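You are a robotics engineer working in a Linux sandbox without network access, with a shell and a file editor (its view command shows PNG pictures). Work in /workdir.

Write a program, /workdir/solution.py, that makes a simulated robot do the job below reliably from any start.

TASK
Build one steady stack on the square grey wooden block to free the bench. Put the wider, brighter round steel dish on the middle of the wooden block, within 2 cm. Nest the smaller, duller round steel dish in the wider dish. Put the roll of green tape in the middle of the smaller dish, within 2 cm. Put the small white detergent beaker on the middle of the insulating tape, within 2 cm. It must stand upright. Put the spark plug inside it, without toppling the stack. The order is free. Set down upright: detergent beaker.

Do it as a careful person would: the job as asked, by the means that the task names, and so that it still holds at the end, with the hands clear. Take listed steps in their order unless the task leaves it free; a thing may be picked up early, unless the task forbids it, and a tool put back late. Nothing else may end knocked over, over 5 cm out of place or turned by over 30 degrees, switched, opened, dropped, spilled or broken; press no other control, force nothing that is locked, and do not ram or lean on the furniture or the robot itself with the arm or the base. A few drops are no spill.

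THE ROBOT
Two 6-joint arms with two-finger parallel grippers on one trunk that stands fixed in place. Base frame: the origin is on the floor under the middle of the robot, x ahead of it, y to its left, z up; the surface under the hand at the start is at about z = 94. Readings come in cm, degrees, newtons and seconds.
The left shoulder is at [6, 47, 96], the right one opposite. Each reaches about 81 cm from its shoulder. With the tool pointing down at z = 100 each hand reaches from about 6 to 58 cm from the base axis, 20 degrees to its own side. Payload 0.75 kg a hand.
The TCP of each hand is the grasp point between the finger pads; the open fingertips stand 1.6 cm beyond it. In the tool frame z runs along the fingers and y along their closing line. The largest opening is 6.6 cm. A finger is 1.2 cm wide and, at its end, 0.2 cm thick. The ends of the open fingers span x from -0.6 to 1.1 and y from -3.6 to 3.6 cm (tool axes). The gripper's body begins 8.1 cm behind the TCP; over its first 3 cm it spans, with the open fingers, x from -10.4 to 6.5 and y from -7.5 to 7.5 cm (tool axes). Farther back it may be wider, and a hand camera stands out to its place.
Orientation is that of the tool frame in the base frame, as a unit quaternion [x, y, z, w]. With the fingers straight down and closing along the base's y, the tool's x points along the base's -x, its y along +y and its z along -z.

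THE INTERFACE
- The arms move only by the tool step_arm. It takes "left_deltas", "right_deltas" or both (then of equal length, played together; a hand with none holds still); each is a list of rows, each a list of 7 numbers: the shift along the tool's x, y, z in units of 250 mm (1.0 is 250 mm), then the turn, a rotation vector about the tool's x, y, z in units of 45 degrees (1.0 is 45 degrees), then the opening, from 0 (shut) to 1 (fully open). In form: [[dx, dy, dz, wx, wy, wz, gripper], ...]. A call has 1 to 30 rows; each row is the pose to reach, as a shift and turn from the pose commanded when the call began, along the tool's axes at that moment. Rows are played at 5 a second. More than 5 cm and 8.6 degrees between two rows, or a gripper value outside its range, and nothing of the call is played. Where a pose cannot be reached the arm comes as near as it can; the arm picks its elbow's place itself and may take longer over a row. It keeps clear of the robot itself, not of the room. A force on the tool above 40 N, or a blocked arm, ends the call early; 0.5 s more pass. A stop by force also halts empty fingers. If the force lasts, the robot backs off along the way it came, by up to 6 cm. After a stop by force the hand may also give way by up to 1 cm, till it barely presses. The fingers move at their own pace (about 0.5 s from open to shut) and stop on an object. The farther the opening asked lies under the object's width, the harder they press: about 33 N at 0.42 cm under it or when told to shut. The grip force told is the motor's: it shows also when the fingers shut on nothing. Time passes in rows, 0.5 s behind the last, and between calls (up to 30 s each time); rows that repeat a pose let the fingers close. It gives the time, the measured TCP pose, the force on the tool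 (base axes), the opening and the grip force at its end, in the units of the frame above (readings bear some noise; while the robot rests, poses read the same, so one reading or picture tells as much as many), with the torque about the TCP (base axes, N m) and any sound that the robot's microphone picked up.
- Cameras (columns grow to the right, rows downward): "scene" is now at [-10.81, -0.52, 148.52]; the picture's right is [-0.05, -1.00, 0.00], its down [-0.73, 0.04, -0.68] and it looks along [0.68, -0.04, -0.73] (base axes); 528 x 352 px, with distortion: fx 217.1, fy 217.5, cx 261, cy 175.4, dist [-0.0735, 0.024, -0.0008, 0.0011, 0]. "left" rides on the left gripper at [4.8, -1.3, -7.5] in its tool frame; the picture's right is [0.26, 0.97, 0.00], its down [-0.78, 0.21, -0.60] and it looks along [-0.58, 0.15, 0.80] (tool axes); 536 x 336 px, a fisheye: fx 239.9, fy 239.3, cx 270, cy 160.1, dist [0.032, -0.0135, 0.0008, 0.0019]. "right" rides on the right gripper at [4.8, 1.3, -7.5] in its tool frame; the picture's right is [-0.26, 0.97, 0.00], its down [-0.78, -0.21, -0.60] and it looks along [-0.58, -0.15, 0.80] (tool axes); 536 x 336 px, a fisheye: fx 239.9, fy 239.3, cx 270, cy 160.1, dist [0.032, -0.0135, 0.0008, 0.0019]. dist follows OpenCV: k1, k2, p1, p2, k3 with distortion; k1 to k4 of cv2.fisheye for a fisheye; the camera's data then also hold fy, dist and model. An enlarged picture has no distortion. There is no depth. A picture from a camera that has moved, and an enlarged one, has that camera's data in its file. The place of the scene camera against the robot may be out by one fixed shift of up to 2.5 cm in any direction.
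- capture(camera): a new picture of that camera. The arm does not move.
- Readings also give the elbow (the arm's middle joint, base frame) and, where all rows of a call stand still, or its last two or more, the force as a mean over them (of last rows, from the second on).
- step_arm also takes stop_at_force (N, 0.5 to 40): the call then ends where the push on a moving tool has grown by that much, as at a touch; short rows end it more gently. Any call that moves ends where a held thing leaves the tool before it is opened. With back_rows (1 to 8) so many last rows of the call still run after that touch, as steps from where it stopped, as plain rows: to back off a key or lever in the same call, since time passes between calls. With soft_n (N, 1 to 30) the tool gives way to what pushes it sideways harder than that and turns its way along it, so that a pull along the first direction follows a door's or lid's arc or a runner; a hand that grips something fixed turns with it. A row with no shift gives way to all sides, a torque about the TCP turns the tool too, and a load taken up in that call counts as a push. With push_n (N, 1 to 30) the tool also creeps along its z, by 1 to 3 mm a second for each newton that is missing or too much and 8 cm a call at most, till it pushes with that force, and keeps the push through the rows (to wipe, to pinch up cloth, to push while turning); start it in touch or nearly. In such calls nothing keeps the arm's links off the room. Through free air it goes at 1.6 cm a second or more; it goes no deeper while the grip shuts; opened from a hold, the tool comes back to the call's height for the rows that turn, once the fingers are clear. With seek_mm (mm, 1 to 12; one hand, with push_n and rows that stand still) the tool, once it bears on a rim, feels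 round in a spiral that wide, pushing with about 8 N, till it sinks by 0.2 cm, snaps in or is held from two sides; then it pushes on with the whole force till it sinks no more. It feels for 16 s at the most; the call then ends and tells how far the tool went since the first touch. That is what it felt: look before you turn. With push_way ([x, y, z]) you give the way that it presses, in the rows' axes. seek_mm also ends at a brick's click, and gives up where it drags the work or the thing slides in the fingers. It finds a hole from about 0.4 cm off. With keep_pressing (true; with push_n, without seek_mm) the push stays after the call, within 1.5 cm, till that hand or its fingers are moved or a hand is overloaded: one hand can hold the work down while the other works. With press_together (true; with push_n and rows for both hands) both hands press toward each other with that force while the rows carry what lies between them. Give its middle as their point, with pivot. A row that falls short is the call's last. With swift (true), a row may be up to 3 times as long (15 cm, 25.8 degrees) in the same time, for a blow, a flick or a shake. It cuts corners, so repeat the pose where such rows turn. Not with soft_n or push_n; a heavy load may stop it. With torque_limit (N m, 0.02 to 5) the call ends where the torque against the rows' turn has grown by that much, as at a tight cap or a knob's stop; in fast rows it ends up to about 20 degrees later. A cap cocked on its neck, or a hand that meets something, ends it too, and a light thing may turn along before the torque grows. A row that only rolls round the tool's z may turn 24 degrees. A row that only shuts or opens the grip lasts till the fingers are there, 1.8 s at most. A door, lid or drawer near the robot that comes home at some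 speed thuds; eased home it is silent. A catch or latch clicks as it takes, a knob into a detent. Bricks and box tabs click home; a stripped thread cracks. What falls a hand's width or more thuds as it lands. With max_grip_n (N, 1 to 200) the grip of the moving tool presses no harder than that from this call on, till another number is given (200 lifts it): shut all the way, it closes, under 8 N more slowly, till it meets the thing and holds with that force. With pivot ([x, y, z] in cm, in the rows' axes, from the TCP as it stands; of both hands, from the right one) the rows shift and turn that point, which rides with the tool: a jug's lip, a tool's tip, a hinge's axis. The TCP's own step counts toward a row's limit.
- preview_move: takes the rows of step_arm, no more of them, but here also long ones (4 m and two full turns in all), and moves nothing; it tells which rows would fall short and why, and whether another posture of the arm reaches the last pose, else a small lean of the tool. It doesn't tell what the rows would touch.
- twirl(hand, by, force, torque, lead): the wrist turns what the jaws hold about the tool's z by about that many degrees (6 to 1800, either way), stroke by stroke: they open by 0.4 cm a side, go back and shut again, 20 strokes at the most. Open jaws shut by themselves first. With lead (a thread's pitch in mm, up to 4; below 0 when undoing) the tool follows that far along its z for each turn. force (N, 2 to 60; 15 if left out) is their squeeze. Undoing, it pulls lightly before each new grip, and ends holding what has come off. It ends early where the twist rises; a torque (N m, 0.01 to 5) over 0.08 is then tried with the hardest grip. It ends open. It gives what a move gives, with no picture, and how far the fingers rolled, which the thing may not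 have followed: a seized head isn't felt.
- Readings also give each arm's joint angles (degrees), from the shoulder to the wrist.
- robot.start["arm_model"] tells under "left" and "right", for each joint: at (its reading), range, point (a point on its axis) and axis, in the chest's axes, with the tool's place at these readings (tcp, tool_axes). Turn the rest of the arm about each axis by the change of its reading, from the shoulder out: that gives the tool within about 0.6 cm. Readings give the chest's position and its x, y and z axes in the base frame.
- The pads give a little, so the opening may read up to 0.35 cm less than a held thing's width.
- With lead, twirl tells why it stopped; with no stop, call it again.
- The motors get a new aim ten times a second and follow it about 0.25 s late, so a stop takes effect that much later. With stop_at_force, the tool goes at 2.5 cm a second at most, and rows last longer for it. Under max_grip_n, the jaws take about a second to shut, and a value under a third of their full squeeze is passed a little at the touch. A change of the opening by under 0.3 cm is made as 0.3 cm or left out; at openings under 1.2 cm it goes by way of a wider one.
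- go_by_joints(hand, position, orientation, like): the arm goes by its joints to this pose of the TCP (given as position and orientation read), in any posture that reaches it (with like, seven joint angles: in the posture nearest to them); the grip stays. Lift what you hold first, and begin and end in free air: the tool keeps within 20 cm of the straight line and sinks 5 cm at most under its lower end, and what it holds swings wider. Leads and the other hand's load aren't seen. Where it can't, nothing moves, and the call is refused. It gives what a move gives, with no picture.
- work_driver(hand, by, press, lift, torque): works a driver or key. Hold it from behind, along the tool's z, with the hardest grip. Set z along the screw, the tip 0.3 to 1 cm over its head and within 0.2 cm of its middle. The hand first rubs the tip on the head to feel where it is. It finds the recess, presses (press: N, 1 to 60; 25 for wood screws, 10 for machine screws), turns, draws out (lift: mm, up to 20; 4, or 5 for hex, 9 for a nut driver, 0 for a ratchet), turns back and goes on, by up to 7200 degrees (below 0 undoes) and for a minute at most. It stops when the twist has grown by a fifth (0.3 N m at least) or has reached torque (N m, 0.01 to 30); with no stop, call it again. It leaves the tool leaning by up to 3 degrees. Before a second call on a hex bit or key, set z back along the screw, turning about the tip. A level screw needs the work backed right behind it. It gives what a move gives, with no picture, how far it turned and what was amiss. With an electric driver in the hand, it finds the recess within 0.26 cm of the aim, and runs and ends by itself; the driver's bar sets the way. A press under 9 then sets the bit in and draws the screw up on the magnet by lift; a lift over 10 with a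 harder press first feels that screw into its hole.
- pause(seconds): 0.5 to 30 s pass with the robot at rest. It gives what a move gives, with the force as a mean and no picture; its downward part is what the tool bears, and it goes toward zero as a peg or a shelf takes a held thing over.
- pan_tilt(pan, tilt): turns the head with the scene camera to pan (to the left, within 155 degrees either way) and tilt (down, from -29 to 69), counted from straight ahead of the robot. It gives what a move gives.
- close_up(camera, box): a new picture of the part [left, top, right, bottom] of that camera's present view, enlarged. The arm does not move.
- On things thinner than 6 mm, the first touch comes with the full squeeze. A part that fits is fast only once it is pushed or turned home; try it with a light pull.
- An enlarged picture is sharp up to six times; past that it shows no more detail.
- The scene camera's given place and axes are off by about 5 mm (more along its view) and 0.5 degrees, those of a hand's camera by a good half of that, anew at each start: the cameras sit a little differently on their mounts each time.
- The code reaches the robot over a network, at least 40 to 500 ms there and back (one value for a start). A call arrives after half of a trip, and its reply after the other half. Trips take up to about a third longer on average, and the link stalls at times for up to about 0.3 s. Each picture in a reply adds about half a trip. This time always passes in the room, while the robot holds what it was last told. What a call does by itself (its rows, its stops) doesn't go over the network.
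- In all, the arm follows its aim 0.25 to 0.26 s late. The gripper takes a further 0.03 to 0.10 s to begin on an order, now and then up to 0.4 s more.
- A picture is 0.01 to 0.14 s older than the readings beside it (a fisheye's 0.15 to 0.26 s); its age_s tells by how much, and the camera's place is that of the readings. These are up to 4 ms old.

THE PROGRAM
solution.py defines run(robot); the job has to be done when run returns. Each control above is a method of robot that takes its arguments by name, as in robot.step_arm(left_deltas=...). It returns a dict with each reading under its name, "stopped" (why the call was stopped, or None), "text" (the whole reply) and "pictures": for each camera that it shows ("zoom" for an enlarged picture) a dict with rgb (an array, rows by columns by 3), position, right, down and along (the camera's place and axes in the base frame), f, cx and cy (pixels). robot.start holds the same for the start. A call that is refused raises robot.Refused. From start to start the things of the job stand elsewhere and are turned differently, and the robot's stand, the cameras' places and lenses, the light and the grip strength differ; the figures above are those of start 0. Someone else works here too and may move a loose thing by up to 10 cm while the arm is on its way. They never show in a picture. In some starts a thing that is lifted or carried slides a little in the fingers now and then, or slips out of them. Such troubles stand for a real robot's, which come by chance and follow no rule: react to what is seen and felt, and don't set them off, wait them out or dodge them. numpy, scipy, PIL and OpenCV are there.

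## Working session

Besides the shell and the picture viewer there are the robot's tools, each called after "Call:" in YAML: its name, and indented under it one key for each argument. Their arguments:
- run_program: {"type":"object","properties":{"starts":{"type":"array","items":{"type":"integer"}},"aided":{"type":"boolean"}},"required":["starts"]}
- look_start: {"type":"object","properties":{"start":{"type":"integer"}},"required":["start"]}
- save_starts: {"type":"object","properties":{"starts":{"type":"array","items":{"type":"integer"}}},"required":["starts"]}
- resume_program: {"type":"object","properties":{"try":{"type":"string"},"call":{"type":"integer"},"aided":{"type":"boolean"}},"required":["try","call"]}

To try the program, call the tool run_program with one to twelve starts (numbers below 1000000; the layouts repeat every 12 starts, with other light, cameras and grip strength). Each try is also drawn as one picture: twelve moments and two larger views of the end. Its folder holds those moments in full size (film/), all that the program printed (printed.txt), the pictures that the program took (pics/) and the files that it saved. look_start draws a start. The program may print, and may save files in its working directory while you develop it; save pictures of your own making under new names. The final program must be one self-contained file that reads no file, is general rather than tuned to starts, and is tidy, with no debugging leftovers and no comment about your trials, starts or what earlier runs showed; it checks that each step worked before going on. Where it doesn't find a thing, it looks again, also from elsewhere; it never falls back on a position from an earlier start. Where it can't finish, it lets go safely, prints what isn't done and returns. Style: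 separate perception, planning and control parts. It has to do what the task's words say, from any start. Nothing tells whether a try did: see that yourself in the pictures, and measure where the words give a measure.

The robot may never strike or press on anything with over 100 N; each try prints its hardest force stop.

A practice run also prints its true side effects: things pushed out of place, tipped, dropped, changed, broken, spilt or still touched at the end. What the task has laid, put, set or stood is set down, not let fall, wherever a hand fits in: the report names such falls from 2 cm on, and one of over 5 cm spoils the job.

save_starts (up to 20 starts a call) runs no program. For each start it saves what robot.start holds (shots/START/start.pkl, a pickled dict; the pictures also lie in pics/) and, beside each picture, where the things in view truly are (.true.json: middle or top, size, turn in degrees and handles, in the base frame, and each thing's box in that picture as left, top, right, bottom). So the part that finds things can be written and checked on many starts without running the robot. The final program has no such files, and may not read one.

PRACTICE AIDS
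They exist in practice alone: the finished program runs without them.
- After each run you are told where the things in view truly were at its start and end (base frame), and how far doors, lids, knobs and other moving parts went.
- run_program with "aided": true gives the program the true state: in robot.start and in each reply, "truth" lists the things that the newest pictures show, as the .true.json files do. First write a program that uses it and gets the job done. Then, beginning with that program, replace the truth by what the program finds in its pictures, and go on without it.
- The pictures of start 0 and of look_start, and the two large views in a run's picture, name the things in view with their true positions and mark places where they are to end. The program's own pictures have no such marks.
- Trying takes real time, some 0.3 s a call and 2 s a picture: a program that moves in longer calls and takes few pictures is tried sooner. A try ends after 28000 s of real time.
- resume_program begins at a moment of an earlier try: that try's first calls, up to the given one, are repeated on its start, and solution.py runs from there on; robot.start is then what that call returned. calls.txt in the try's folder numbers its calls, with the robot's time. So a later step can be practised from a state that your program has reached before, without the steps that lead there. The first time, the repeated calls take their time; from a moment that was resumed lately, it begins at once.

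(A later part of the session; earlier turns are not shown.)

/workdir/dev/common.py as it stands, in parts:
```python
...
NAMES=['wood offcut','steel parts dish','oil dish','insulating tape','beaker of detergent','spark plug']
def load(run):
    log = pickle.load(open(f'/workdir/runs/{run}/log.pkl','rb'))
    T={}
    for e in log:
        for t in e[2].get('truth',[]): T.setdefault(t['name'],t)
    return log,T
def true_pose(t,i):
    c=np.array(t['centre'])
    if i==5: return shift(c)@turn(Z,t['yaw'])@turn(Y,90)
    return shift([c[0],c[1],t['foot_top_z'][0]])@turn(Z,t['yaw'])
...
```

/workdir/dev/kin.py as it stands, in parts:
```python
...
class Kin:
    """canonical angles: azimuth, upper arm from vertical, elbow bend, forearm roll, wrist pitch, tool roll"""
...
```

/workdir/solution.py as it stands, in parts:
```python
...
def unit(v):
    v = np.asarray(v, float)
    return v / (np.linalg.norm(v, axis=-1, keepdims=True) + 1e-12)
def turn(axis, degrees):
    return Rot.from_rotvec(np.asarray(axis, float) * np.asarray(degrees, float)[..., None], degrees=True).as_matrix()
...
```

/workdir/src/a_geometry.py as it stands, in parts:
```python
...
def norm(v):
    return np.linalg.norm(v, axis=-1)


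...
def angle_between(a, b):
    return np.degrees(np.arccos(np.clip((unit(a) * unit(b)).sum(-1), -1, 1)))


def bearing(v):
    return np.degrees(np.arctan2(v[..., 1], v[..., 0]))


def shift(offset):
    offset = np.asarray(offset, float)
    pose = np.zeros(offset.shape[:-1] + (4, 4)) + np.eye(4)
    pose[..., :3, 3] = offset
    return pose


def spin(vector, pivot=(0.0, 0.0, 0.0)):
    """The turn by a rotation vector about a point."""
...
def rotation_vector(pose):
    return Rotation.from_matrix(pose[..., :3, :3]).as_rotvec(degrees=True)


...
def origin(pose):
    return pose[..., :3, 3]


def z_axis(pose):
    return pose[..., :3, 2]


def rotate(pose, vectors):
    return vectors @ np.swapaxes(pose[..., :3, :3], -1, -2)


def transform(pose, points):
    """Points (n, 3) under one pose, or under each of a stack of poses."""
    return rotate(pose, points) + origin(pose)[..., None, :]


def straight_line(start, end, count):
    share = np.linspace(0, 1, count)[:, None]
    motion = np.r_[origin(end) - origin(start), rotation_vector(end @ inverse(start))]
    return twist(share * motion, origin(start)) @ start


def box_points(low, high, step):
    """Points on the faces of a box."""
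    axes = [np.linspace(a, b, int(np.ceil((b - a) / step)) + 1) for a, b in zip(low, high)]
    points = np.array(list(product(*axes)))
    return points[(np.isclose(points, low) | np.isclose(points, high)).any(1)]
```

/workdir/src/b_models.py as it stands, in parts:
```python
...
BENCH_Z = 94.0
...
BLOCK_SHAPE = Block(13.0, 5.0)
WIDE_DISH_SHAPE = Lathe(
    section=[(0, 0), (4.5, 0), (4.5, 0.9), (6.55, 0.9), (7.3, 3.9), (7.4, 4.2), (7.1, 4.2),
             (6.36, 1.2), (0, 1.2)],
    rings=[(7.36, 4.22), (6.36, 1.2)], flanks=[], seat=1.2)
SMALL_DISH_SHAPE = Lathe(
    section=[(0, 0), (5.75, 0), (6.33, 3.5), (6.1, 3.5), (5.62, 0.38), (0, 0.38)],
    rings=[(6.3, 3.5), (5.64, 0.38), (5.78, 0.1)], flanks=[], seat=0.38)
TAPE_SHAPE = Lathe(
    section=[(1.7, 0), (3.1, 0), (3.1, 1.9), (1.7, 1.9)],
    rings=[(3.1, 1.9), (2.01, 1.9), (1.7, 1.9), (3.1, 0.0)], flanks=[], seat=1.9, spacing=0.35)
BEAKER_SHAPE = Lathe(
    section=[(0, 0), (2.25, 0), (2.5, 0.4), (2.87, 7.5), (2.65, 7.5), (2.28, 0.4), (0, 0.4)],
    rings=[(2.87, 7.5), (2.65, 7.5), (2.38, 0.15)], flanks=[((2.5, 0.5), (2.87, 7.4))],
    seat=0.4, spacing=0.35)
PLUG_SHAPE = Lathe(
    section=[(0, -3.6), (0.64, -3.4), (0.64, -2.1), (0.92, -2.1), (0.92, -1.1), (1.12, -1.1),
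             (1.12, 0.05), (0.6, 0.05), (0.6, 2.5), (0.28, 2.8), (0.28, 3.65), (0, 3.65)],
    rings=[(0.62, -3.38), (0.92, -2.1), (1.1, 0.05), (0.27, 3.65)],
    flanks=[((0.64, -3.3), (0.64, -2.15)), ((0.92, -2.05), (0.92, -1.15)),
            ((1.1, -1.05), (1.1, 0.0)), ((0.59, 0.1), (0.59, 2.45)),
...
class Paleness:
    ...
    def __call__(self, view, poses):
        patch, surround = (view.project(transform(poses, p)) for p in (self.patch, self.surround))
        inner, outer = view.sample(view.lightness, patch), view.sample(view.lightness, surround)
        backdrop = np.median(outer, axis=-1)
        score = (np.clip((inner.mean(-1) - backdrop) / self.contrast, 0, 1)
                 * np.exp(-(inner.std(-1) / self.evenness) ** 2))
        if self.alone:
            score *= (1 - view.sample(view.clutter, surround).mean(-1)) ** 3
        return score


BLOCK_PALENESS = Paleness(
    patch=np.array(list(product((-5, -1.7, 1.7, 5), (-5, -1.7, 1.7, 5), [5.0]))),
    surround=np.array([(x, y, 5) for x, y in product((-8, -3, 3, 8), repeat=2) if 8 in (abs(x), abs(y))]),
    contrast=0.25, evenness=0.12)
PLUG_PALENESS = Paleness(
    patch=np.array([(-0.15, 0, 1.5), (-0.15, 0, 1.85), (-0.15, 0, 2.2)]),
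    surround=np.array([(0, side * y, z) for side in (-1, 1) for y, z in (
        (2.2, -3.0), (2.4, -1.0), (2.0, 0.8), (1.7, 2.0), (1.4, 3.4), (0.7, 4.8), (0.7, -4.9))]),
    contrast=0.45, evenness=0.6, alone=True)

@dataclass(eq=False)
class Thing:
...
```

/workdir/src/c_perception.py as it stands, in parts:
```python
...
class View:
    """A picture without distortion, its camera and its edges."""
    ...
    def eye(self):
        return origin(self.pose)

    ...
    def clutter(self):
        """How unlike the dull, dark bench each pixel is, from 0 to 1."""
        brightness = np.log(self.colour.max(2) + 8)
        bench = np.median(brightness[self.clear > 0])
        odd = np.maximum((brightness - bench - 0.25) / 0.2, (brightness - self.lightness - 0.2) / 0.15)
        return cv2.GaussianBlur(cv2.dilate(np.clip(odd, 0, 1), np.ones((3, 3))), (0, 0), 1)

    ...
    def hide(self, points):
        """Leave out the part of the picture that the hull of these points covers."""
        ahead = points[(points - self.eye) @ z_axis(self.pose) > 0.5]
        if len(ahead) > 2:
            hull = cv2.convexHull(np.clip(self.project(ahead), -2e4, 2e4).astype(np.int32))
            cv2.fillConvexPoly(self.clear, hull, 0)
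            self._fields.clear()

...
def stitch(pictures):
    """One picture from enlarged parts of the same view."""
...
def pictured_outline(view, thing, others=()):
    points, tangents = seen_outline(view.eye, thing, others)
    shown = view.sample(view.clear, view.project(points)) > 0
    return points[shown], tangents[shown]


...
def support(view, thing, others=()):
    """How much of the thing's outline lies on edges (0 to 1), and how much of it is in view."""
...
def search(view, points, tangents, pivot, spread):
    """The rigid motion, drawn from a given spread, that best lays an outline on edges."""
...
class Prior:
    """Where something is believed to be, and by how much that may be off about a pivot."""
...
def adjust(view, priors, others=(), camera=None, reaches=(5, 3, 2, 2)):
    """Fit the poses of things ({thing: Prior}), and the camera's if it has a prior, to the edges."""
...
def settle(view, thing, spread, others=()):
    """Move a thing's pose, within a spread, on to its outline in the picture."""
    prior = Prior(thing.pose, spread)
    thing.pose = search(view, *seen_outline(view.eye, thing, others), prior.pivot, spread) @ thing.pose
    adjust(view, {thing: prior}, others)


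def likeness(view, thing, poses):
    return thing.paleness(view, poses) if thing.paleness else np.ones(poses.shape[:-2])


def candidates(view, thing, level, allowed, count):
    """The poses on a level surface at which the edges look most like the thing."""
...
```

View /tmp/a.png

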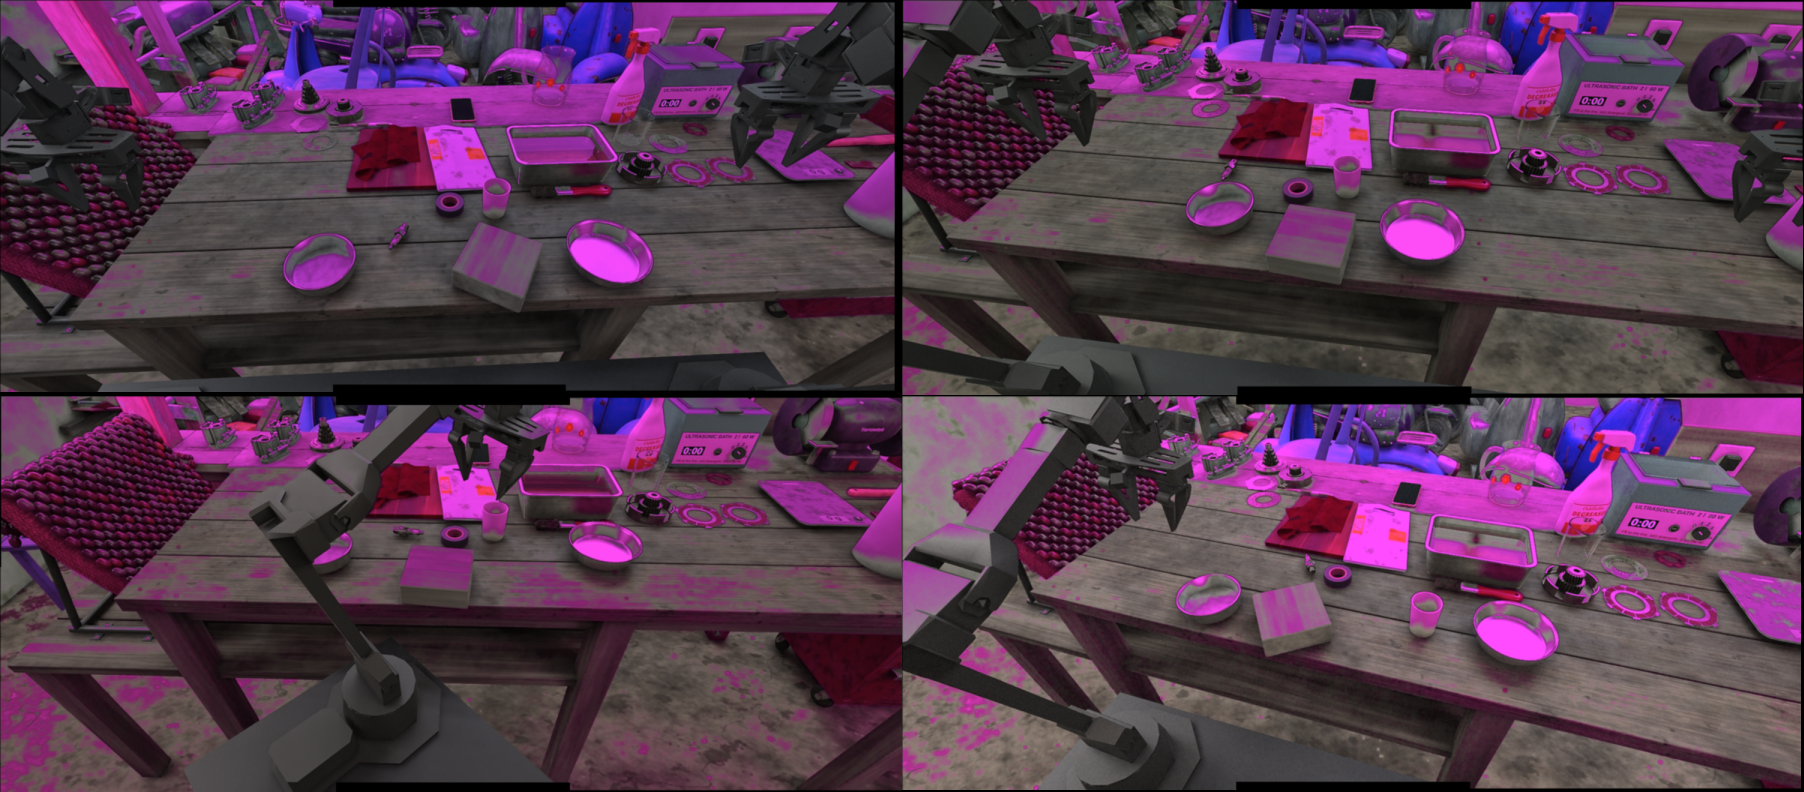

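```bash
cd /workdir/dev; cat > k1.py <<'E'
import pickle,numpy as np
from kin import *
np.set_printoptions(precision=1,suppress=True,linewidth=150)
st=pickle.load(open('/workdir/shots/0/start.pkl','rb'))
for h in('left','right'):
    k=Kin(st,h); print(k.sign,k.zero,k.range.T); print(st['arm_model'][h])
print([k for k in st])
for s in range(12):
    st=pickle.load(open(f'/workdir/shots/{s}/start.pkl','rb')); print(s,st['left_position'],st['right_position'],st['head pan, tilt'],st['chest position'])
log=pickle.load(open('/workdir/runs/003_start9/log.pkl','rb'))
for e in log:
    if any('reach' in k for k in e[2]): print(e[2]['text'][:900]); break
E
python3 k1.py
```

```text
[-1.  1.  1. -1.  1. -1.] [ -0.   11.2 -11.2  -0.   -0.1  -0. ] [[-175.   -92.8   -9.2 -175.  -105.1 -175. ]
 [ 175.    81.2  166.8  175.   125.9  175. ]]
{'at': [0.14, -19.33, 0.0, 90.88, -0.09, 108.91, 0.16], 'range': [[-175.0, 175.0], [-104.0, 70.0], [0.0, 0.0], [2.0, 178.0], [-175.0, 175.0], [-105.0, 126.0], [-175.0, 175.0]], 'point': [[6.0, 47.0, -4.81], [6.0, 47.0, 0.0], [6.0, 47.0, 0.0], [1.69, 47.01, 30.28], [20.66, 46.96, 36.61], [30.15, 46.94, 39.77], [30.06, 46.95, 29.3]], 'axis': [[0.0, 0.0, -1.0], [0.0025, 1.0, 0.0], [0.0, 0.0, 0.0], [0.0025, 1.0, 0.0], [-0.9486, 0.0024, -0.3165], [0.002, 1.0, 0.0014], [0.008, -0.0015, 1.0]], 'slides': [False, False, False, False, False, False, False], 'tcp': [30.0, 46.97, 19.8], 'tool_axes': [[-1.0, -0.0015, 0.0072], [-0.0015, 1.0, 0.0015], [-0.0072, 0.0015, -1.0]]}
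[1. 1. 1. 1. 1. 1.] [  0.   11.2 -11.2  -0.   -0.    0. ] [[-175.   -92.8   -9.2 -175.  -105.  -175. ]
 [ 175.    81.2  166.8  175.   126.   175. ]]
{'at': [49.39, 11.36, 0.0, 46.4, 0.03, 122.76, 49.32], 'range': [[-175.0, 175.0], [-104.0, 70.0], [0.0, 0.0], [2.0, 178.0], [-175.0, 175.0], [-105.0, 126.0], [-175.0, 175.0]], 'point': [[6.0, -47.0, -4.8], [6.0, -47.0, 0.0], [6.0, -47.0, 0.0], [13.65, -38.08, 28.24], [24.66, -25.24, 38.91], [30.16, -18.82, 44.24], [30.1, -18.89, 33.77]], 'axis': [[0.0, 0.0, 1.0], [-0.7591, 0.651, 0.0], [0.0, 0.0, 0.0], [-0.7591, 0.651, 0.0], [0.5506, 0.6421, 0.5335], [-0.7593, 0.6508, 0.0004], [-0.0061, -0.0066, -1.0]], 'slides': [False, False, False, False, False, False, False], 'tcp': [30.05, -18.95, 24.27], 'tool_axes': [[-1.0, -0.0006, 0.0053], [-0.0007, 1.0, -0.0066], [-0.0053, -0.0066, -1.0]]}
['stopped', 'text', 'time_s', 'left_position', 'left_orientation', 'left_force', 'left_moment', 'left_width', 'left_finger_force', 'left_joint angles', 'left_elbow', 'right_position', 'right_orientation', 'right_force', 'right_moment', 'right_width', 'right_finger_force', 'right_joint angles', 'right_elbow', 'chest position', 'chest axes', 'head pan, tilt', 'pictures', 'arm_model']
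0 [30.0, 46.97, 115.8] [30.04, -18.95, 120.27] [-3.0, 47.1] [-0.01, 0.0, 95.98]
1 [30.87, 28.26, 120.28] [30.0, -46.98, 115.76] [9.1, 49.6] [0.01, 0.0, 96.0]
2 [30.05, 46.98, 115.82] [27.04, -31.97, 120.29] [-29.7, 45.8] [-0.01, -0.0, 95.99]
3 [26.84, 23.13, 120.23] [30.0, -47.03, 115.79] [14.7, 50.6] [-0.01, 0.0, 96.03]
4 [28.46, 21.12, 120.15] [30.0, -46.95, 115.78] [7.3, 45.7] [0.02, -0.02, 96.0]
5 [27.81, 21.94, 120.26] [30.0, -47.0, 115.78] [7.3, 43.7] [-0.01, 0.0, 96.0]
6 [28.58, 30.64, 120.27] [30.02, -47.03, 115.75] [20.8, 50.9] [-0.01, 0.0, 95.98]
7 [27.06, 36.71, 120.26] [29.99, -47.01, 115.77] [46.5, 32.2] [-0.01, -0.02, 95.99]
8 [30.19, 28.96, 120.21] [30.02, -47.01, 115.83] [7.4, 46.1] [0.01, -0.0, 96.02]
9 [30.93, 28.33, 120.25] [30.03, -46.98, 115.71] [4.5, 44.2] [-0.0, 0.0, 96.01]
10 [28.03, 31.19, 122.6] [30.01, -47.0, 115.74] [16.0, 54.7] [0.0, 0.02, 96.0]
11 [29.31, 29.88, 120.22] [30.05, -47.04, 115.76] [4.9, 54.0] [-0.0, 0.0, 95.99]
time_s: 25.0
left_position: [46.36, 20.31, 112.56]
left_orientation: [0.002, 1.0, 0.003, 0.006]
left_force: [-9.8, 7.0, -5.8]
left_moment: [-0.23, -0.21, -0.09]
left_width: 6.6
left_finger_force: 0.0
left_joint angles: [33.8, 39.5, 0.0, 15.5, -0.9, 124.7, 33.0]
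left_elbow: [25.69, 33.8, 115.4]
left hand out of reach, approached as far as the arm can: row 8 (row 8: joint 5 at its end (1 is at the shoulder); short by 1.4 cm and 0.0 degrees)
right_position: [30.03, -46.98, 115.72]
right_orientation: [0.001, 1.0, 0.001, -0.004]
right_force: [-1.5, 1.2, -1.3]
right_moment: [-0.01, -0.28, -0.02]
right_width: 6.6
right_finger_force: 0.0
right_joint angles: [0.0, -19.3, 0.0, 91.0, 0.1, 108.8, 0.1]
right_elbow: [1.69, -46.98, 126.29]
left joints allow a turn about the tool's z of: [200.0, -140.0]
chest position: [-0.0, 0.0, 96.01]
chest axes: [[1.0, 0.0, 0.0], [0.0, 1.0, 0.0], [0.0, 0.0, 1.0]]
he
```

```bash
cd /workdir; python3 - <<'E'
p='/workdir/src/b_models.py'; s=open(p).read()
a=s.index('@dataclass(eq=False)')
s=s[:a]+'''STANDING = (0.3, 0.3, 0.01, 0.01, 0.01, 3.0)
ASKEW = (0.4, 0.4, 0.4, 5.0, 5.0, 5.0)


@dataclass(eq=False)
class Thing:
    """One thing of the job.

    rests lists the ways it can lie on a level surface, each as (pose, period of its turn).
    proof is the share of its outline that has to lie on edges for it to count as seen.
    paleness helps to find a thing on the bench whose outline alone is not distinct.
    doubt is how far its pose may be off, as a shift and a turn.
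    """
    name: str
    shape: object
    rests: list = ()
    proof: float = 0.5
    paleness: Paleness = None
    pose: np.ndarray = None
    doubt: tuple = STANDING

    @property
    def place(self):
        return origin(self.pose)

    def distance(self, points):
        return self.shape.distance((points - self.place) @ self.pose[:3, :3])

    def skin(self):
        return transform(self.pose, self.shape.skin)


def make_things():
    """The things in the order in which they are stacked."""
    upright = (np.eye(4), 0)
    return [
        Thing("wooden block", BLOCK_SHAPE, [(np.eye(4), 90)], 0.42, BLOCK_PALENESS),
        Thing("wide dish", WIDE_DISH_SHAPE, [upright], 0.58),
        Thing("small dish", SMALL_DISH_SHAPE, [upright], 0.55),
        Thing("tape", TAPE_SHAPE, [upright], 0.62),
        Thing("beaker", BEAKER_SHAPE, [upright], 0.62),
        Thing("spark plug", PLUG_SHAPE, [(shift(1.15 * Z) @ turn(Y, 90), 360)], 0.36, PLUG_PALENESS),
    ]


class Gripper:
    """The hand in its tool frame: two wedge-shaped fingers on a rail, a camera and its mount."""

    OPEN = 6.6
    TIP = np.array([0.5, 0.0, 1.6])
    # Cross-sections of a shut finger: z, least and greatest x, inner and outer y.
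    SECTIONS = np.array([(-7.0, -2.0, 2.4, 0.6, 2.6), (-4.2, -2.3, 2.7, 0.45, 2.55),
                         (-1.4, -1.02, 1.62, 0.25, 1.43), (1.6, 0.05, 1.02, -0.04, 0.1)])
    BODY = [box_points((-3, -7.7, -11), (3, 7.7, -7), 2.2),
            box_points((3, -2.7, -9), (6.5, 2.7, -6.3), 1.8),
            box_points((-10.4, -4, -15), (-3, 4, -8.5), 3.0),
            box_points((-3.5, -3.5, -20), (3.5, 3.5, -11), 3.5)]

    @classmethod
    def corners(cls, z, opening, side):
        """The four corners of a finger's cross-section at each z."""
        low, high, inner, outer = (np.interp(z, cls.SECTIONS[:, 0], c) for c in cls.SECTIONS.T[1:])
        return np.stack([np.stack([x, side * (y + opening / 2), z], -1)
                         for x, y in ((low, inner), (high, inner), (high, outer), (low, outer))])

    @classmethod
    def fingers(cls, opening):
        z = np.r_[np.arange(1.6, -2, -0.4), np.arange(-2.2, -7, -0.8)]
        return [cls.corners(z, opening, side).reshape(-1, 3) for side in (-1, 1)]

    @classmethod
    def outline(cls, eye):
        """The silhouette of the open fingers' ends, as the hand's own camera sees it."""
        lines = []
        for side in (-1, 1):
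            tip, root = cls.corners(np.array([1.6, -1.4]), cls.OPEN, side).swapaxes(0, 1)
            rays = (tip + root) / 2 - eye
            spread = rays @ np.cross(rays.mean(0), root.mean(0) - tip.mean(0)) / norm(rays)
            lines += [np.linspace(tip[k], root[k], 24)[1:] for k in (spread.argmin(), spread.argmax())]
            lines.append(np.linspace(tip[0], tip[1], 8)[1:-1])
        return np.vstack(lines), np.vstack([unit(np.gradient(line, axis=0)) for line in lines])

    @staticmethod
    def distance(points):
        """The outline is all in sight of the hand's camera, so nothing of it counts as hidden."""
        return np.ones(points.shape[:-1])


'''
open(p,'w').write(s)

p='/workdir/src/c_perception.py'; s=open(p).read()
s=s.replace('(1 - view','(1 - view')
s=s.replace('''        brightness = np.log(self.colour.max(2) + 8)
        bench = np.median(brightness[self.clear > 0])
        odd = np.maximum((brightness - bench - 0.25) / 0.2, (brightness - self.lightness - 0.2) / 0.15)
''','''        tint = np.log(self.colour + 8)
        tint -= np.median(tint[self.clear > 0], axis=0)
        odd = np.maximum((tint.max(2) - 0.3) / 0.2, (np.ptp(tint, axis=2) - 0.15) / 0.15)
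''')
s=s.rstrip()+'''


def finger_offset(view, tool):
    """How far the open fingers appear from their place, in the tool frame, or None if not seen."""
    fingers = Thing("fingers", Gripper, pose=tool)
    settle(view, fingers, (0.3, 0.3, 0.35, 0.1, 0.1, 0.1))
    return origin(inverse(tool) @ fingers.pose) if support(view, fingers)[0] > 0.6 else None


class Scene:
    """What is believed about the things, and how pictures change that."""

    def __init__(self):
        self.things = make_things()
        self.held = None

    def standing(self, but=None):
        """The things with a known pose that are not in a hand."""
        return [t for t in self.things if t.pose is not None and t not in (self.held, but)]

    def missing(self):
        return [t for t in self.things if t.pose is None]

    def shows(self, view, thing):
        score, share = support(view, thing, self.standing())
        return score >= thing.proof and share >= 0.15

    def in_view(self, view, share):
        others = self.standing()
        return [t for t in others if support(view, t, others)[1] >= share]

    def register(self, view, pivot, spread):
        """Correct the camera's pose by the things in its picture, and theirs; tell which were seen."""
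        others, expected = self.standing(), self.in_view(view, 0.15)
        if not expected:
            return []
        camera, priors = Prior(view.pose, spread, pivot), {t: Prior(t.pose, t.doubt) for t in expected}
        points, tangents = map(np.vstack, zip(*(pictured_outline(view, t, others) for t in expected)))
        view.pose = inverse(search(view, points, tangents, pivot, spread)) @ view.pose
        adjust(view, priors, others, camera, (8, 5, 3))
        for thing in expected:
            if not self.shows(view, thing):
                thing.pose = priors[thing].pose
                settle(view, thing, 3 * priors[thing].spread, others)
                if self.shows(view, thing):
                    priors[thing].spread *= 3
                else:
                    thing.pose = priors.pop(thing).pose
        adjust(view, priors, others, camera, (3, 2))
        return list(priors)

    def track(self, view, thing, spread):
        """Follow a thing that may have shifted within a spread; tell whether it was seen."""
        trial = replace(thing)
        settle(view, trial, spread, self.standing(but=thing))
        score, share = support(view, trial, self.standing(but=thing))
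        if score >= thing.proof and share >= 0.15:
            thing.pose = trial.pose
        return thing.pose is trial.pose

    def find(self, view, thing, centre, reach):
        """Search the bench around a point for a thing; tell whether it was found."""
        others = self.standing(but=thing)

        def allowed(places):
            free = norm((places - centre)[..., :2]) < reach
            for other in others:
                free &= other.distance(places + Z) > 0.5 * min(thing.shape.radius, 4)
            return free

        best = thing.proof, None
        for _, pose in candidates(view, thing, BENCH_Z, allowed, 16 if thing.paleness else 5):
            trial = replace(thing, pose=pose)
            settle(view, trial, (0.4, 0.4, 0.01, 0.01, 0.01, 6), others)
            score, share = support(view, trial, others)
            score *= likeness(view, thing, trial.pose) ** 0.5 * min(1, share / 0.55)
            if score > best[0]:
                best = score, trial.pose
        if best[1] is not None:
            thing.pose, thing.doubt = best[1], STANDING
        return best[1] is not None


'''
open(p,'w').write(s)
E
cat > src/d_planning.py <<'E'
# ============================================================================
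# Planning
# ============================================================================

class Kinematics:
    """One arm in closed form, with the error between its read and its true tool pose.

    The joints are: azimuth, upper arm from the vertical, elbow bend, forearm roll,
    wrist pitch and tool roll. The error is a shift and a turn that swing with the azimuth.
    """

    LOW = np.array([-120.0, -60.0, 18.0, -150.0, 18.0, -170.0])
    HIGH = np.array([120.0, 79.0, 160.0, 150.0, 123.0, 170.0])
    EASE = np.array([20.0, 10.0, 22.0, 80.0, 10.0, 40.0])

    def __init__(self, start, hand):
        model = start["arm_model"][hand]
        shoulder, elbow, wrist = np.array(model["point"])[[1, 3, 5]]
        self.shoulder = shoulder + start["chest position"]
        self.lengths = norm(np.diff([shoulder, elbow, wrist, model["tcp"]], axis=0))
        self.error = np.zeros((2, 3))

    def frames(self, joints):
        """The poses of the elbow, the wrist and the tool as the motors read them."""
        q = np.moveaxis(np.asarray(joints, float), -1, 0)
        upper, fore, tool = (shift(length * Z) for length in self.lengths)
        elbow = shift(self.shoulder) @ turn(Z, q[0]) @ turn(Y, q[1]) @ upper
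        wrist = elbow @ turn(Y, q[2]) @ fore
        return elbow, wrist, wrist @ turn(Z, q[3]) @ turn(Y, q[4]) @ turn(Z, q[5]) @ tool

    def solve(self, read):
        """The joints at which the motors read a tool pose; out of reach, the elbow is straight."""
        upper, fore, tool = self.lengths
        wrist = origin(read) - tool * z_axis(read) - self.shoulder
        bend = np.arccos(np.clip((norm(wrist) ** 2 - upper ** 2 - fore ** 2) / (2 * upper * fore), -1, 1))
        lift = angle_between(wrist, Z) - np.degrees(np.arctan2(fore * np.sin(bend), upper + fore * np.cos(bend)))
        azimuth, bend = bearing(wrist), np.degrees(bend)
        rest = turn(Y, -lift - bend) @ turn(Z, -azimuth) @ read
        return np.stack([azimuth, lift, bend, bearing(z_axis(rest)), angle_between(z_axis(rest), Z),
                         bearing(rest[..., 2, :2] * (-1, 1))], -1)

    def _heading(self, pose):
        return turn(Z, bearing(origin(pose) - self.shoulder))

    def corrected(self, pose, sign=1):
        error = sign * rotate(self._heading(pose), self.error)
        return shift(error[..., 0, :]) @ spin(error[..., 1, :], origin(pose)) @ pose

    def learn(self, read, true):
        error = np.array([origin(true) - origin(read), rotation_vector(true @ inverse(read))])
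        self.error = rotate(inverse(self._heading(read)), error)

    def forward(self, joints):
        return self.corrected(self.frames(joints)[2])

    def inverse(self, true):
        return self.solve(self.corrected(true, -1))

    def strain(self, joints):
        """A cost that grows near the joints' limits and is infinite beyond them."""
        margin = np.minimum(joints - self.LOW, self.HIGH - joints)
        cost = (np.clip(1 - margin / self.EASE, 0, 1) ** 2).sum(-1)
        return np.where(margin.min(-1) < 0, np.inf, cost)

    def links(self, joints):
        """Points along the middle of the upper arm and of the forearm."""
        elbow, wrist = (origin(frame)[..., None, :] for frame in self.frames(joints)[:2])
        share = np.linspace(0, 1, 7)[:, None]
        return np.concatenate([self.shoulder + share * (elbow - self.shoulder),
                               elbow + share * (wrist - elbow)], -2)


@dataclass
class Grasp:
    """A way to hold a thing: the tool's pose in the thing's frame and how the fingers work."""
    pose: np.ndarray
    opening: float
    width: float
    release: float
    force: float
    cost: float


def pinch(point, lean, tilt, roll, beyond):
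    """The tool pose that closes along y on a point, with the tips ending beyond it.

    The tool points down, leans about x and tilts about its closing line.
    """
    return (shift(point) @ turn(X, -lean) @ turn(Y, 180 + tilt) @ turn(Z, roll)
            @ shift(beyond * Z - Gripper.TIP))


def wall_grasps(radius, height, lean, depth, tilts, width, release):
    """One finger inside a ring's wall and one outside."""
    return [Grasp(pinch((0, radius, height), lean, tilt, roll, depth / 2 / np.cos(np.radians(tilt))),
                  width + 2.0, width, release, 40.0, (tilt / 40) ** 2)
            for tilt, roll in product(tilts, (0, 180))]


def beaker_grasps():
    """Across the beaker, a little under its rim."""
    return [Grasp(pinch((0, 0, 5.6), 0, tilt, roll, 0.7), Gripper.OPEN, 5.5, Gripper.OPEN, 12.0,
                  ((tilt - 28) / 30) ** 2)
            for tilt, roll in product((20, 30, 40, 50, 60), (0, 180))]


def plug_grasps():
    """Across the plug near one end, with the tool slanting toward the other end."""
    return [Grasp(pinch((0, 0, height), 0, way * (90 - slant), roll, 0.5), width + 1.8, width, width + 0.6,
                  40.0, cost + ((35 - slant) / 20) ** 2)
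            for (height, way, width, cost), slant, roll in product(
                ((1.7, 1, 1.2, 0.0), (-2.8, -1, 1.3, 1.0)), (20, 28, 36, 44), (0, 180))]


GRASPS = {
    WIDE_DISH_SHAPE: wall_grasps(7.0, 3.25, 16, 1.9, range(-40, 41, 10), 0.2, 2.0),
    SMALL_DISH_SHAPE: wall_grasps(6.1, 2.75, 11, 1.5, range(-30, 31, 10), 0.2, 0.9),
    TAPE_SHAPE: wall_grasps(2.35, 1.2, 0, 1.3, range(-30, 31, 10), 1.3, 2.4),
    BEAKER_SHAPE: beaker_grasps(),
    PLUG_SHAPE: plug_grasps(),
}
HOVER = 6.0
TURNS = turn(Z, np.arange(0, 360, 10))


def gap(points, things, floor=BENCH_Z):
    """How far each set of points stays from the things and from a floor."""
    least = points[..., 2].min(-1) - floor
    for thing in things:
        near = norm(points - thing.place) < thing.shape.radius + thing.shape.height + 4
        distances = np.full(near.shape, np.inf)
        distances[near] = thing.distance(points[near])
        least = np.minimum(least, distances.min(-1))
    return least


def shortfall(room, wanted, least):
    """A cost for having less room than wanted; infinite under the least."""
    return np.where(room < least, np.inf, np.clip((wanted - room) / (wanted - least), 0, 1) ** 2)


def backed_off(tool, distance):
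    return tool @ shift(-distance * Z)


def raised(tool, height):
    return shift(height * Z) @ tool


class Planner:
    """Chooses grasps, places and routes that are within reach and clear of the things."""

    BODY = np.vstack(Gripper.BODY)
    BYSTANDERS_Z = BENCH_Z + 7.5

    def __init__(self, scene):
        self.scene = scene

    def rate(self, kinematics, tools, thing, opening):
        """The cost of taking or leaving a thing at each of the tool poses."""
        stations = np.stack([tools, backed_off(tools, 2), backed_off(tools, HOVER), raised(tools, HOVER)])
        joints = kinematics.inverse(stations)
        costs = kinematics.strain(joints).max(0)
        usable, others = np.isfinite(costs), self.scene.standing(but=thing)
        stations, joints = stations[:3, usable], joints[0, usable]
        fingers = gap(transform(stations, np.vstack(Gripper.fingers(opening))), others, -np.inf)
        tips = gap(transform(stations[0], np.vstack(Gripper.fingers(opening))), [])
        body = gap(transform(stations[::2], self.BODY), others)
        links = gap(kinematics.links(joints), others, -np.inf)
        costs[usable] += (3 * shortfall(fingers.min(0), 1.2, -0.35) + shortfall(tips, 0.5, 0.2)
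                          + 3 * shortfall(body.min(0), 3.5, 0.8) + 3 * shortfall(links, 8.0, 5.0))
        return costs

    def best_pick(self, kinematics, thing, grasp):
        """The best way round the thing for a grasp, with its cost."""
        costs = self.rate(kinematics, thing.pose @ TURNS @ grasp.pose, thing, grasp.opening)
        return costs.min(), replace(grasp, pose=TURNS[costs.argmin()] @ grasp.pose)

    def best_place(self, kinematics, thing, grasp, goal):
        """The best pose at the goal for a thing in a grasp, with its cost."""
        poses, extra = goal.options(thing, grasp)
        costs = extra + self.rate(kinematics, poses @ grasp.pose, thing, grasp.release)
        return costs.min(), poses[costs.argmin()]

    def choose(self, arms, thing, goal):
        """The arm and the grasp that best take a thing to a goal, with their cost."""
        best = np.inf, None, None
        for grasp, arm in product(sorted(GRASPS[thing.shape], key=lambda g: g.cost), arms):
            if grasp.cost < best[0]:
                cost, grasp = self.best_pick(arm.kinematics, thing, grasp)
                if cost + grasp.cost < best[0]:
                    cost += grasp.cost + self.best_place(arm.kinematics, thing, grasp, goal)[0]
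                    if cost < best[0]:
                        best = cost, arm, grasp
        return best

    def route(self, kinematics, start, end, opening, load=None):
        """Joint corners up, across and down, with the arm raised as little as keeps it clear."""
        points = np.vstack(Gripper.fingers(opening) + [self.BODY] + ([] if load is None else [load]))
        share, things = np.linspace(0, 1, 17)[:, None], self.scene.standing()
        best = -np.inf, None
        for lifts in sorted(product((0, 4, 8, 13, 19, 26), repeat=2), key=lambda pair: sum(pair) + max(pair)):
            first, last = (joints - lift * np.eye(6)[1] for joints, lift in zip((start, end), lifts))
            across = first + share * (last - first)
            swept = transform(kinematics.forward(across), points)
            room = min(gap(swept, things, self.BYSTANDERS_Z - 1).min(),
                       gap(kinematics.links(across), things, -np.inf).min() - 4)
            if room > best[0]:
                best = room, [start, first, last, end]
            if room >= 2.0:
                break
        return np.array(best[1])


@dataclass
class OnTop:
    """The goal of standing upright on the middle of another thing."""
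    base: Thing

    def seat(self):
        return self.base.place + self.base.shape.seat * Z

    def options(self, thing, grasp):
        return shift(self.seat()) @ TURNS, 0.0

    def met_by(self, thing, within):
        off = thing.place - self.seat()
        return norm(off[:2]) < within and abs(off[2]) < 0.7 and angle_between(z_axis(thing.pose), Z) < 7


class Inside(OnTop):
    """The goal of a rod that leans inside a cup, held by its upper end as low as the fingers fit."""

    def options(self, thing, grasp):
        tool_axis, held_at = z_axis(grasp.pose), transform(grasp.pose, Gripper.TIP[None])[0]
        down = -np.sign(held_at[2]) * Z
        across = unit(tool_axis - (tool_axis @ down) * down)
        upright = np.eye(4)
        upright[:3, :3] = across, np.cross(-down, across), -down
        leans, offsets, drops = np.array(list(product(
            np.arange(6, 31, 4), np.arange(-1.5, 0.6, 0.25), np.arange(0.3, 3, 0.3)))).T
        poses = (shift(self.seat() + np.outer(offsets, X) + np.outer(drops, Z)) @ turn(Y, leans)
                 @ shift(thing.shape.height * Z) @ upright)
        fingers = transform(poses @ grasp.pose, np.vstack(Gripper.fingers(grasp.release)))
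        rod = transform(poses, thing.shape.skin[thing.shape.skin @ down < 2.5])
        costs = (4 * shortfall(gap(fingers, [self.base]), 0.6, 0.15)
                 + 4 * shortfall(gap(rod, [self.base]), 0.8, 0.3) + drops ** 2 - leans / 30)
        about_cup = shift(self.seat()) @ TURNS @ shift(-self.seat())
        return about_cup @ poses[costs.argmin()], costs.min() + 1


E
cat > src/e_control.py <<'E'
# ============================================================================
# Control
# ============================================================================

class Setback(Exception):
    """A step did not go as planned; the job looks again and goes on from what it finds."""


class Link:
    """Passes calls to the robot and keeps its latest readings."""

    def __init__(self, robot):
        self.robot, self.readings = robot, robot.start

    def act(self, control, **arguments):
        try:
            self.readings = getattr(self.robot, control)(**arguments)
        except self.robot.Refused as refusal:
            raise Setback(f"{control} was refused: {refusal}") from refusal
        return self.readings

    def close_up(self, camera, box):
        return self.robot.close_up(camera=camera, box=[int(v) for v in box])["pictures"]["zoom"]


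class Arm:
    """Moves one arm along joint paths, making up for the way its soft joints trail."""

    # How far a joint rests from its command after it has moved up, and after it has moved down.
    TRAIL = np.array([(-0.25, -0.45, -0.15, -0.3, -0.3, -0.3), (0.25, 1.5, 1.05, 0.3, 0.3, 0.3)])
    PARKED = np.array([0.0, -12.0, 82.0, 0.0, 105.0, 0.0])
    PICTURE_BOX = (90, 0, 450, 60)

    def __init__(self, link, hand):
        self.link, self.hand = link, hand
        self.kinematics = Kinematics(link.readings, hand)
        self.trail = self.TRAIL.copy()
        self.command = raised(self.read_pose, 0.22)
        self.opening = Gripper.OPEN
        self.force = 40.0
        self.mount_error = None
        self.sighted = False

    @property
    def read_pose(self):
        pose = shift(self.link.readings[self.hand + "_position"])
        pose[:3, :3] = Rotation.from_quat(self.link.readings[self.hand + "_orientation"]).as_matrix()
        return pose

    @property
    def pose(self):
        return self.kinematics.corrected(self.read_pose)

    @property
    def joints(self):
        return self.kinematics.solve(self.read_pose)

    @property
    def width(self):
        return self.link.readings[self.hand + "_width"]

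    def hulls(self):
        """Sets of points whose hulls cover the arm."""
        cube = box_points(np.full(3, -4.5), np.full(3, 4.5), 9)
        links = self.kinematics.links(self.joints)
        return ([transform(self.pose, part) for part in Gripper.BODY + Gripper.fingers(self.width)]
                + [(part[:, None] + cube).reshape(-1, 3) for part in (links[:7], links[7:])])

    def _play(self, commands, **options):
        """Send tool poses as rows; raise a Setback if the robot ends them early."""
        steps = inverse(self.command) @ commands
        rows = np.c_[origin(steps) / 25, rotation_vector(steps) / 45,
                     np.full(len(steps), self.opening / Gripper.OPEN)]
        reply = self.link.act("step_arm", **{self.hand + "_deltas": rows.tolist()},
                              max_grip_n=self.force, **options)
        self.command = commands[-1]
        if reply["stopped"] or any("out of reach" in key for key in reply):
            self.command = self.read_pose
            raise Setback(f"the {self.hand} arm stopped early: {reply['stopped'] or 'out of reach'}")

    def follow(self, corners, pace, free=True):
        """Go through joint corners at a pace in cm a row; free says that nothing will be touched."""
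        dense = np.vstack([np.linspace(a, b, 24) for a, b in zip(corners, corners[1:])])
        poses = self.kinematics.frames(dense)[2]
        steps = inverse(poses[:-1]) @ poses[1:]
        effort = np.maximum(norm(origin(steps)) / pace, norm(rotation_vector(steps)) / min(2.5 * pace, 6.0))
        effort = np.r_[0, np.cumsum(effort)]
        count = int(np.ceil(effort[-1])) + 2
        speed = np.minimum(np.minimum(np.arange(count), np.arange(count)[::-1]) / 2 + 0.5, 1)
        marks = np.r_[0, np.cumsum(speed)] / speed.sum() * effort[-1]
        path = np.stack([np.interp(marks, effort, column) for column in dense.T], 1)

        trail, aims = self.joints - self.kinematics.solve(self.command), []
        for before, joints in zip(path, path[1:]):
            edge = np.where(joints > before, *self.trail)
            room = np.minimum(10 * np.abs(joints - before), 1.0)
            trail = trail + np.clip(edge - trail, -room, room)
            aims.append(joints - trail)
        commands = self.kinematics.frames(aims)[2]
        while len(commands):
            within = norm(rotation_vector(inverse(self.command) @ commands[:30])) < 110
            count = len(within) if within.all() else within.argmin()
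            self._play(commands[:count])
            commands = commands[count:]
        if free:
            last = path[-1] - path[max(len(path) - 3, 0)]
            seen = np.clip(self.joints - self.kinematics.solve(self.command),
                           self.TRAIL[0] - 0.6, self.TRAIL[1] + 0.6)
            for edge, moved in zip(self.trail, (last > 0.3, last < -0.3)):
                edge[moved] += 0.5 * (seen - edge)[moved]

    def glide(self, target, pace=1.2, free=True):
        """Take the tool straight to a pose."""
        corners = self.kinematics.inverse(straight_line(self.pose, target, 6))
        if not np.isfinite(self.kinematics.strain(np.clip(corners, -170, 170) * 0.985 + 0.015 * 70)).all():
            raise Setback("the pose is out of reach")
        self.follow(np.vstack([self.joints, corners[1:]]), pace, free)

    def reach(self, target, pace=1.2, within=0.15):
        """Glide to a pose in free air and take out what is left of the miss."""
        for _ in range(3):
            if norm(origin(target) - origin(self.pose)) < within and (
                    norm(rotation_vector(target @ inverse(self.pose))) < 10 * within):
                break
            self.glide(target, pace)

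    def grip(self, opening, force=None):
        self.opening, self.force = opening, force or self.force
        self._play(np.stack([self.command] * 4))

    def view(self):
        """The hand camera's picture with the fingers left out; it calibrates the mount on them."""
        view = View(self.link.close_up(self.hand, self.PICTURE_BOX))
        mount = inverse(self.read_pose) @ view.pose
        if self.mount_error is None and self.width > Gripper.OPEN - 0.1:
            view.pose = mount
            self.mount_error = finger_offset(view, np.eye(4))
        if self.mount_error is not None:
            mount = shift(-self.mount_error) @ mount
        view.pose = self.pose @ mount
        for finger, side in zip(Gripper.fingers(self.width), (-1, 1)):
            view.hide(transform(self.pose, np.vstack([finger + 0.12 * way for way in (Z, Y, -Y, -X)])))
        return view


class Head:
    """Takes sharp, wide pictures of the bench with the scene camera."""

    TILT = 42
    TILES = [(left, top, left + 192, top + 128) for top in (62, 162) for left in (0, 168, 336)]

    def __init__(self, link):
        self.link = link
        self.first_pan = link.readings["head pan, tilt"][0]
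        self.correction = np.eye(4)

    def view(self, pan, arms):
        self.link.act("pan_tilt", pan=self.first_pan + pan, tilt=self.TILT)
        view = View(stitch([self.link.close_up("scene", box) for box in self.TILES]))
        view.pose = self.correction @ view.pose
        for arm in arms:
            for hull in arm.hulls():
                view.hide(hull)
        return view


E
cat > src/f_task.py <<'E'
# ============================================================================
# Task
# ============================================================================

class Job:
    """Builds the stack one thing at a time, checking every step with the cameras."""

    def __init__(self, robot):
        link = Link(robot)
        self.arms = [Arm(link, hand) for hand in ("left", "right")]
        self.head = Head(link)
        self.scene = Scene()
        self.planner = Planner(self.scene)
        self.block, *self.pieces = self.scene.things
        self.goals = {thing: (Inside if thing.shape is PLUG_SHAPE else OnTop)(base)
                      for base, thing in zip(self.scene.things, self.pieces)}
        self.stacked = []
        self.grasp = None

    # ---- moving about

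    def travel(self, arm, joints):
        held = self.scene.held
        load = None if held is None else transform(inverse(self.grasp.pose), held.shape.skin)
        route = self.planner.route(arm.kinematics, arm.joints, joints, max(arm.opening, arm.width), load)
        arm.follow(route, 3.6 if held is None else 2.4)

    def park(self, arms):
        for arm in arms:
            if np.abs(arm.joints - arm.PARKED)[:3].max() > 12:
                self.travel(arm, arm.PARKED)

    def nearest_arm(self, point):
        return min(self.arms, key=lambda arm: norm(point - arm.kinematics.shoulder))

    # ---- looking

    def look(self, arm):
        """Take a hand picture; update the load, the arm's error and the things. Gives those seen."""
        view, held = arm.view(), self.scene.held
        if held is not None:
            held.pose = arm.pose @ inverse(self.grasp.pose)
            if not self.scene.track(view, held, (0.3, 0.3, 0.3, 4, 4, 4)):
                raise Setback(f"the {held.name} is not seen in the hand")
            self.grasp = replace(self.grasp, pose=inverse(held.pose) @ arm.pose)
            view.hide(held.skin())
        first = not any(other.sighted for other in self.arms)
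        spread = (0.3, 0.3, 0.3, 1.5, 1.5, 1.5) if arm.sighted else (
            (1.5, 1.5, 0.6, 3.5, 3.5, 3.5) if first else (0.6, 0.6, 0.6, 3.5, 3.5, 3.5))
        expected = view.pose
        seen = self.scene.register(view, origin(arm.pose), spread)
        if len(seen) >= (1 if arm.sighted else 2):
            true = view.pose @ inverse(expected) @ arm.pose
            if first:
                rebase = shift((origin(arm.pose) - origin(true)) * (1, 1, 0))
                for body in self.scene.standing() + [view]:
                    body.pose = rebase @ body.pose
                self.head.correction, true = rebase @ self.head.correction, rebase @ true
            arm.kinematics.learn(arm.read_pose, true)
            arm.sighted = True
        return view, seen

    def look_down(self, arm, point):
        """Look at the bench around a point from high above."""
        self.park(other for other in self.arms if other is not arm)
        way = (point - arm.kinematics.shoulder) * (1, 1, 0)
        distance = np.clip(norm(way) - 8, 24, 44)
        tool = (shift(arm.kinematics.shoulder) @ turn(Z, bearing(way)) @ shift((distance, 0, 19))
                @ turn(Y, 180 - (distance - 24) * 0.9))
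        arm.opening = Gripper.OPEN
        self.travel(arm, arm.kinematics.solve(tool))
        return self.look(arm)

    def scan(self, pan):
        """Search a head picture for the missing things."""
        self.park(self.arms)
        view = self.head.view(pan, self.arms)
        ahead = view.eye + z_axis(view.pose) * (BENCH_Z - view.eye[2]) / z_axis(view.pose)[2]
        for _ in range(2):
            for thing in self.scene.missing():
                self.scene.find(view, thing, *((ahead, 55) if self.block.pose is None else (self.block.place, 48)))
            expected = view.pose
            self.scene.register(view, view.eye, (0.05, 0.05, 1.0, 0.4, 0.4, 0.05))
            self.head.correction = view.pose @ inverse(expected) @ self.head.correction

    def sweep(self, wanted, around):
        """Look with the hands, around a point, until the wanted things are known."""
        arm = self.nearest_arm(around)
        for angle in (0, 35, -35):
            point = transform(turn(Z, angle, arm.kinematics.shoulder), around[None])[0]
            view, _ = self.look_down(arm, point)
            for thing in self.scene.missing():
                self.scene.find(view, thing, self.block.place, 48)
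            if arm.sighted and all(thing.pose is not None for thing in wanted):
                break

    def sight(self, arm, thing):
        """See a thing from where the hand is; follow it if it has been moved."""
        view, seen = self.look(arm)
        if thing not in seen:
            if not self.scene.find(view, thing, thing.place, 14):
                thing.pose = None
            raise Setback(f"the {thing.name} is not where it was")

    # ---- handling

    def pick(self, arm, thing, grasp):
        arm.opening = grasp.opening
        self.travel(arm, arm.kinematics.inverse(backed_off(thing.pose @ grasp.pose, HOVER)))
        self.sight(arm, thing)
        arm.reach(backed_off(thing.pose @ grasp.pose, 3.0), within=0.3)
        self.sight(arm, thing)
        arm.reach(backed_off(thing.pose @ grasp.pose, 3.0), within=0.25)
        arm.glide(thing.pose @ grasp.pose, 0.7, free=False)
        arm.grip(0.0, grasp.force)
        if abs(arm.width - grasp.width) > 0.8:
            raise Setback(f"the fingers did not close on the {thing.name}")
        self.scene.held, self.grasp = thing, replace(grasp, pose=inverse(thing.pose) @ arm.pose)
        arm.glide(raised(arm.pose, 4.0))
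        self.look(arm)

    def place(self, arm, thing, goal):
        def target():
            cost, pose = self.planner.best_place(arm.kinematics, thing, self.grasp, goal)
            if not np.isfinite(cost):
                raise Setback(f"the {thing.name} cannot be set down as it is held")
            return pose

        pose = target()
        offset = shift(-goal.seat()) @ pose
        self.travel(arm, arm.kinematics.inverse(raised(pose @ self.grasp.pose, HOVER + 2)))
        for height in (3.5, 1.5):
            self.look(arm)
            arm.reach(raised(shift(goal.seat()) @ offset @ self.grasp.pose, height), within=0.2)
        self.look(arm)
        pose = shift(goal.seat()) @ offset
        arm.glide(raised(pose @ self.grasp.pose, -0.15), 0.5, free=False)
        arm.grip(self.grasp.release)
        self.scene.held, thing.pose = None, pose
        arm.glide(backed_off(arm.pose, HOVER))
        thing.doubt = ASKEW
        self.look(arm)
        thing.doubt = STANDING

    def run(self):
        self.scan(0)
        self.sweep(self.scene.things, np.mean([t.place for t in self.scene.standing()], axis=0))
        for thing in self.pieces:
            cost, arm, grasp = self.planner.choose(self.arms, thing, self.goals[thing])
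            self.park(other for other in self.arms if other is not arm)
            if not arm.sighted:
                self.look_down(arm, thing.place)
                cost, arm, grasp = self.planner.choose([arm], thing, self.goals[thing])
            self.pick(arm, thing, grasp)
            self.place(arm, thing, self.goals[thing])
        self.park(self.arms)


def run(robot):
    Job(robot).run()
E
cat > build.sh <<'E'
#!/bin/bash
# build.sh [debug]
cd /workdir; cat src/*.py > solution.py
[ "$1" = debug ] && cat dev/debug.py >> solution.py
python3 -m py_compile solution.py && wc -l solution.py
E
chmod +x build.sh
cat > dev/p1.py <<'E'
from common import *
import json
class FakeArm: pass
def setup(s):
    st=pickle.load(open(f'/workdir/shots/{s}/start.pkl','rb'))
    T={}
    for f in glob.glob(f'/workdir/shots/{s}/pics/*.true.json')+glob.glob(f'/workdir/shots/{s}/*.true.json'):
        d=json.load(open(f)); d=d if isinstance(d,list) else d.get('things',d)
        for t in d: T.setdefault(t['name'],t)
    if any(n not in T for n in NAMES): T={**T,**load(f'006_start{s}')[1]}
    sc=Scene()
    for i,t in enumerate(sc.things): t.pose=true_pose(T[NAMES[i]],i)
    arms=[]
    for h in('left','right'):
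        a=FakeArm(); a.hand=h; a.kinematics=Kinematics(st,h); arms.append(a)
    return sc,arms
if __name__=='__main__':
  for s in map(int,sys.argv[1:]):
    sc,arms=setup(s); P=Planner(sc)
    for base,t in zip(sc.things,sc.things[1:]):
        goal=(Inside if t.shape is PLUG_SHAPE else OnTop)(base); t0=time.time()
        c,a,g=P.choose(arms,t,goal)
        if a is None: print(s,t.name,'NONE'); t.pose=shift(goal.seat()); continue
        c2,pose=P.best_place(a.kinematics,t,g,goal)
        print(s,f'{t.name:10s} {a.hand[0]} cost {c:.1f} (style {g.cost:.1f} place {c2:.1f}) tilt {angle_between(z_axis(t.pose@g.pose),-Z):.0f}/{angle_between(z_axis(pose@g.pose),-Z):.0f}',np.round(a.kinematics.inverse(t.pose@g.pose)),np.round(a.kinematics.inverse(pose@g.pose)),f'{time.time()-t0:.1f}s', (np.round(origin(pose)-goal.seat(),1),round(angle_between(z_axis(pose),Z))) if t.shape is PLUG_SHAPE else '')
        t.pose=pose
E
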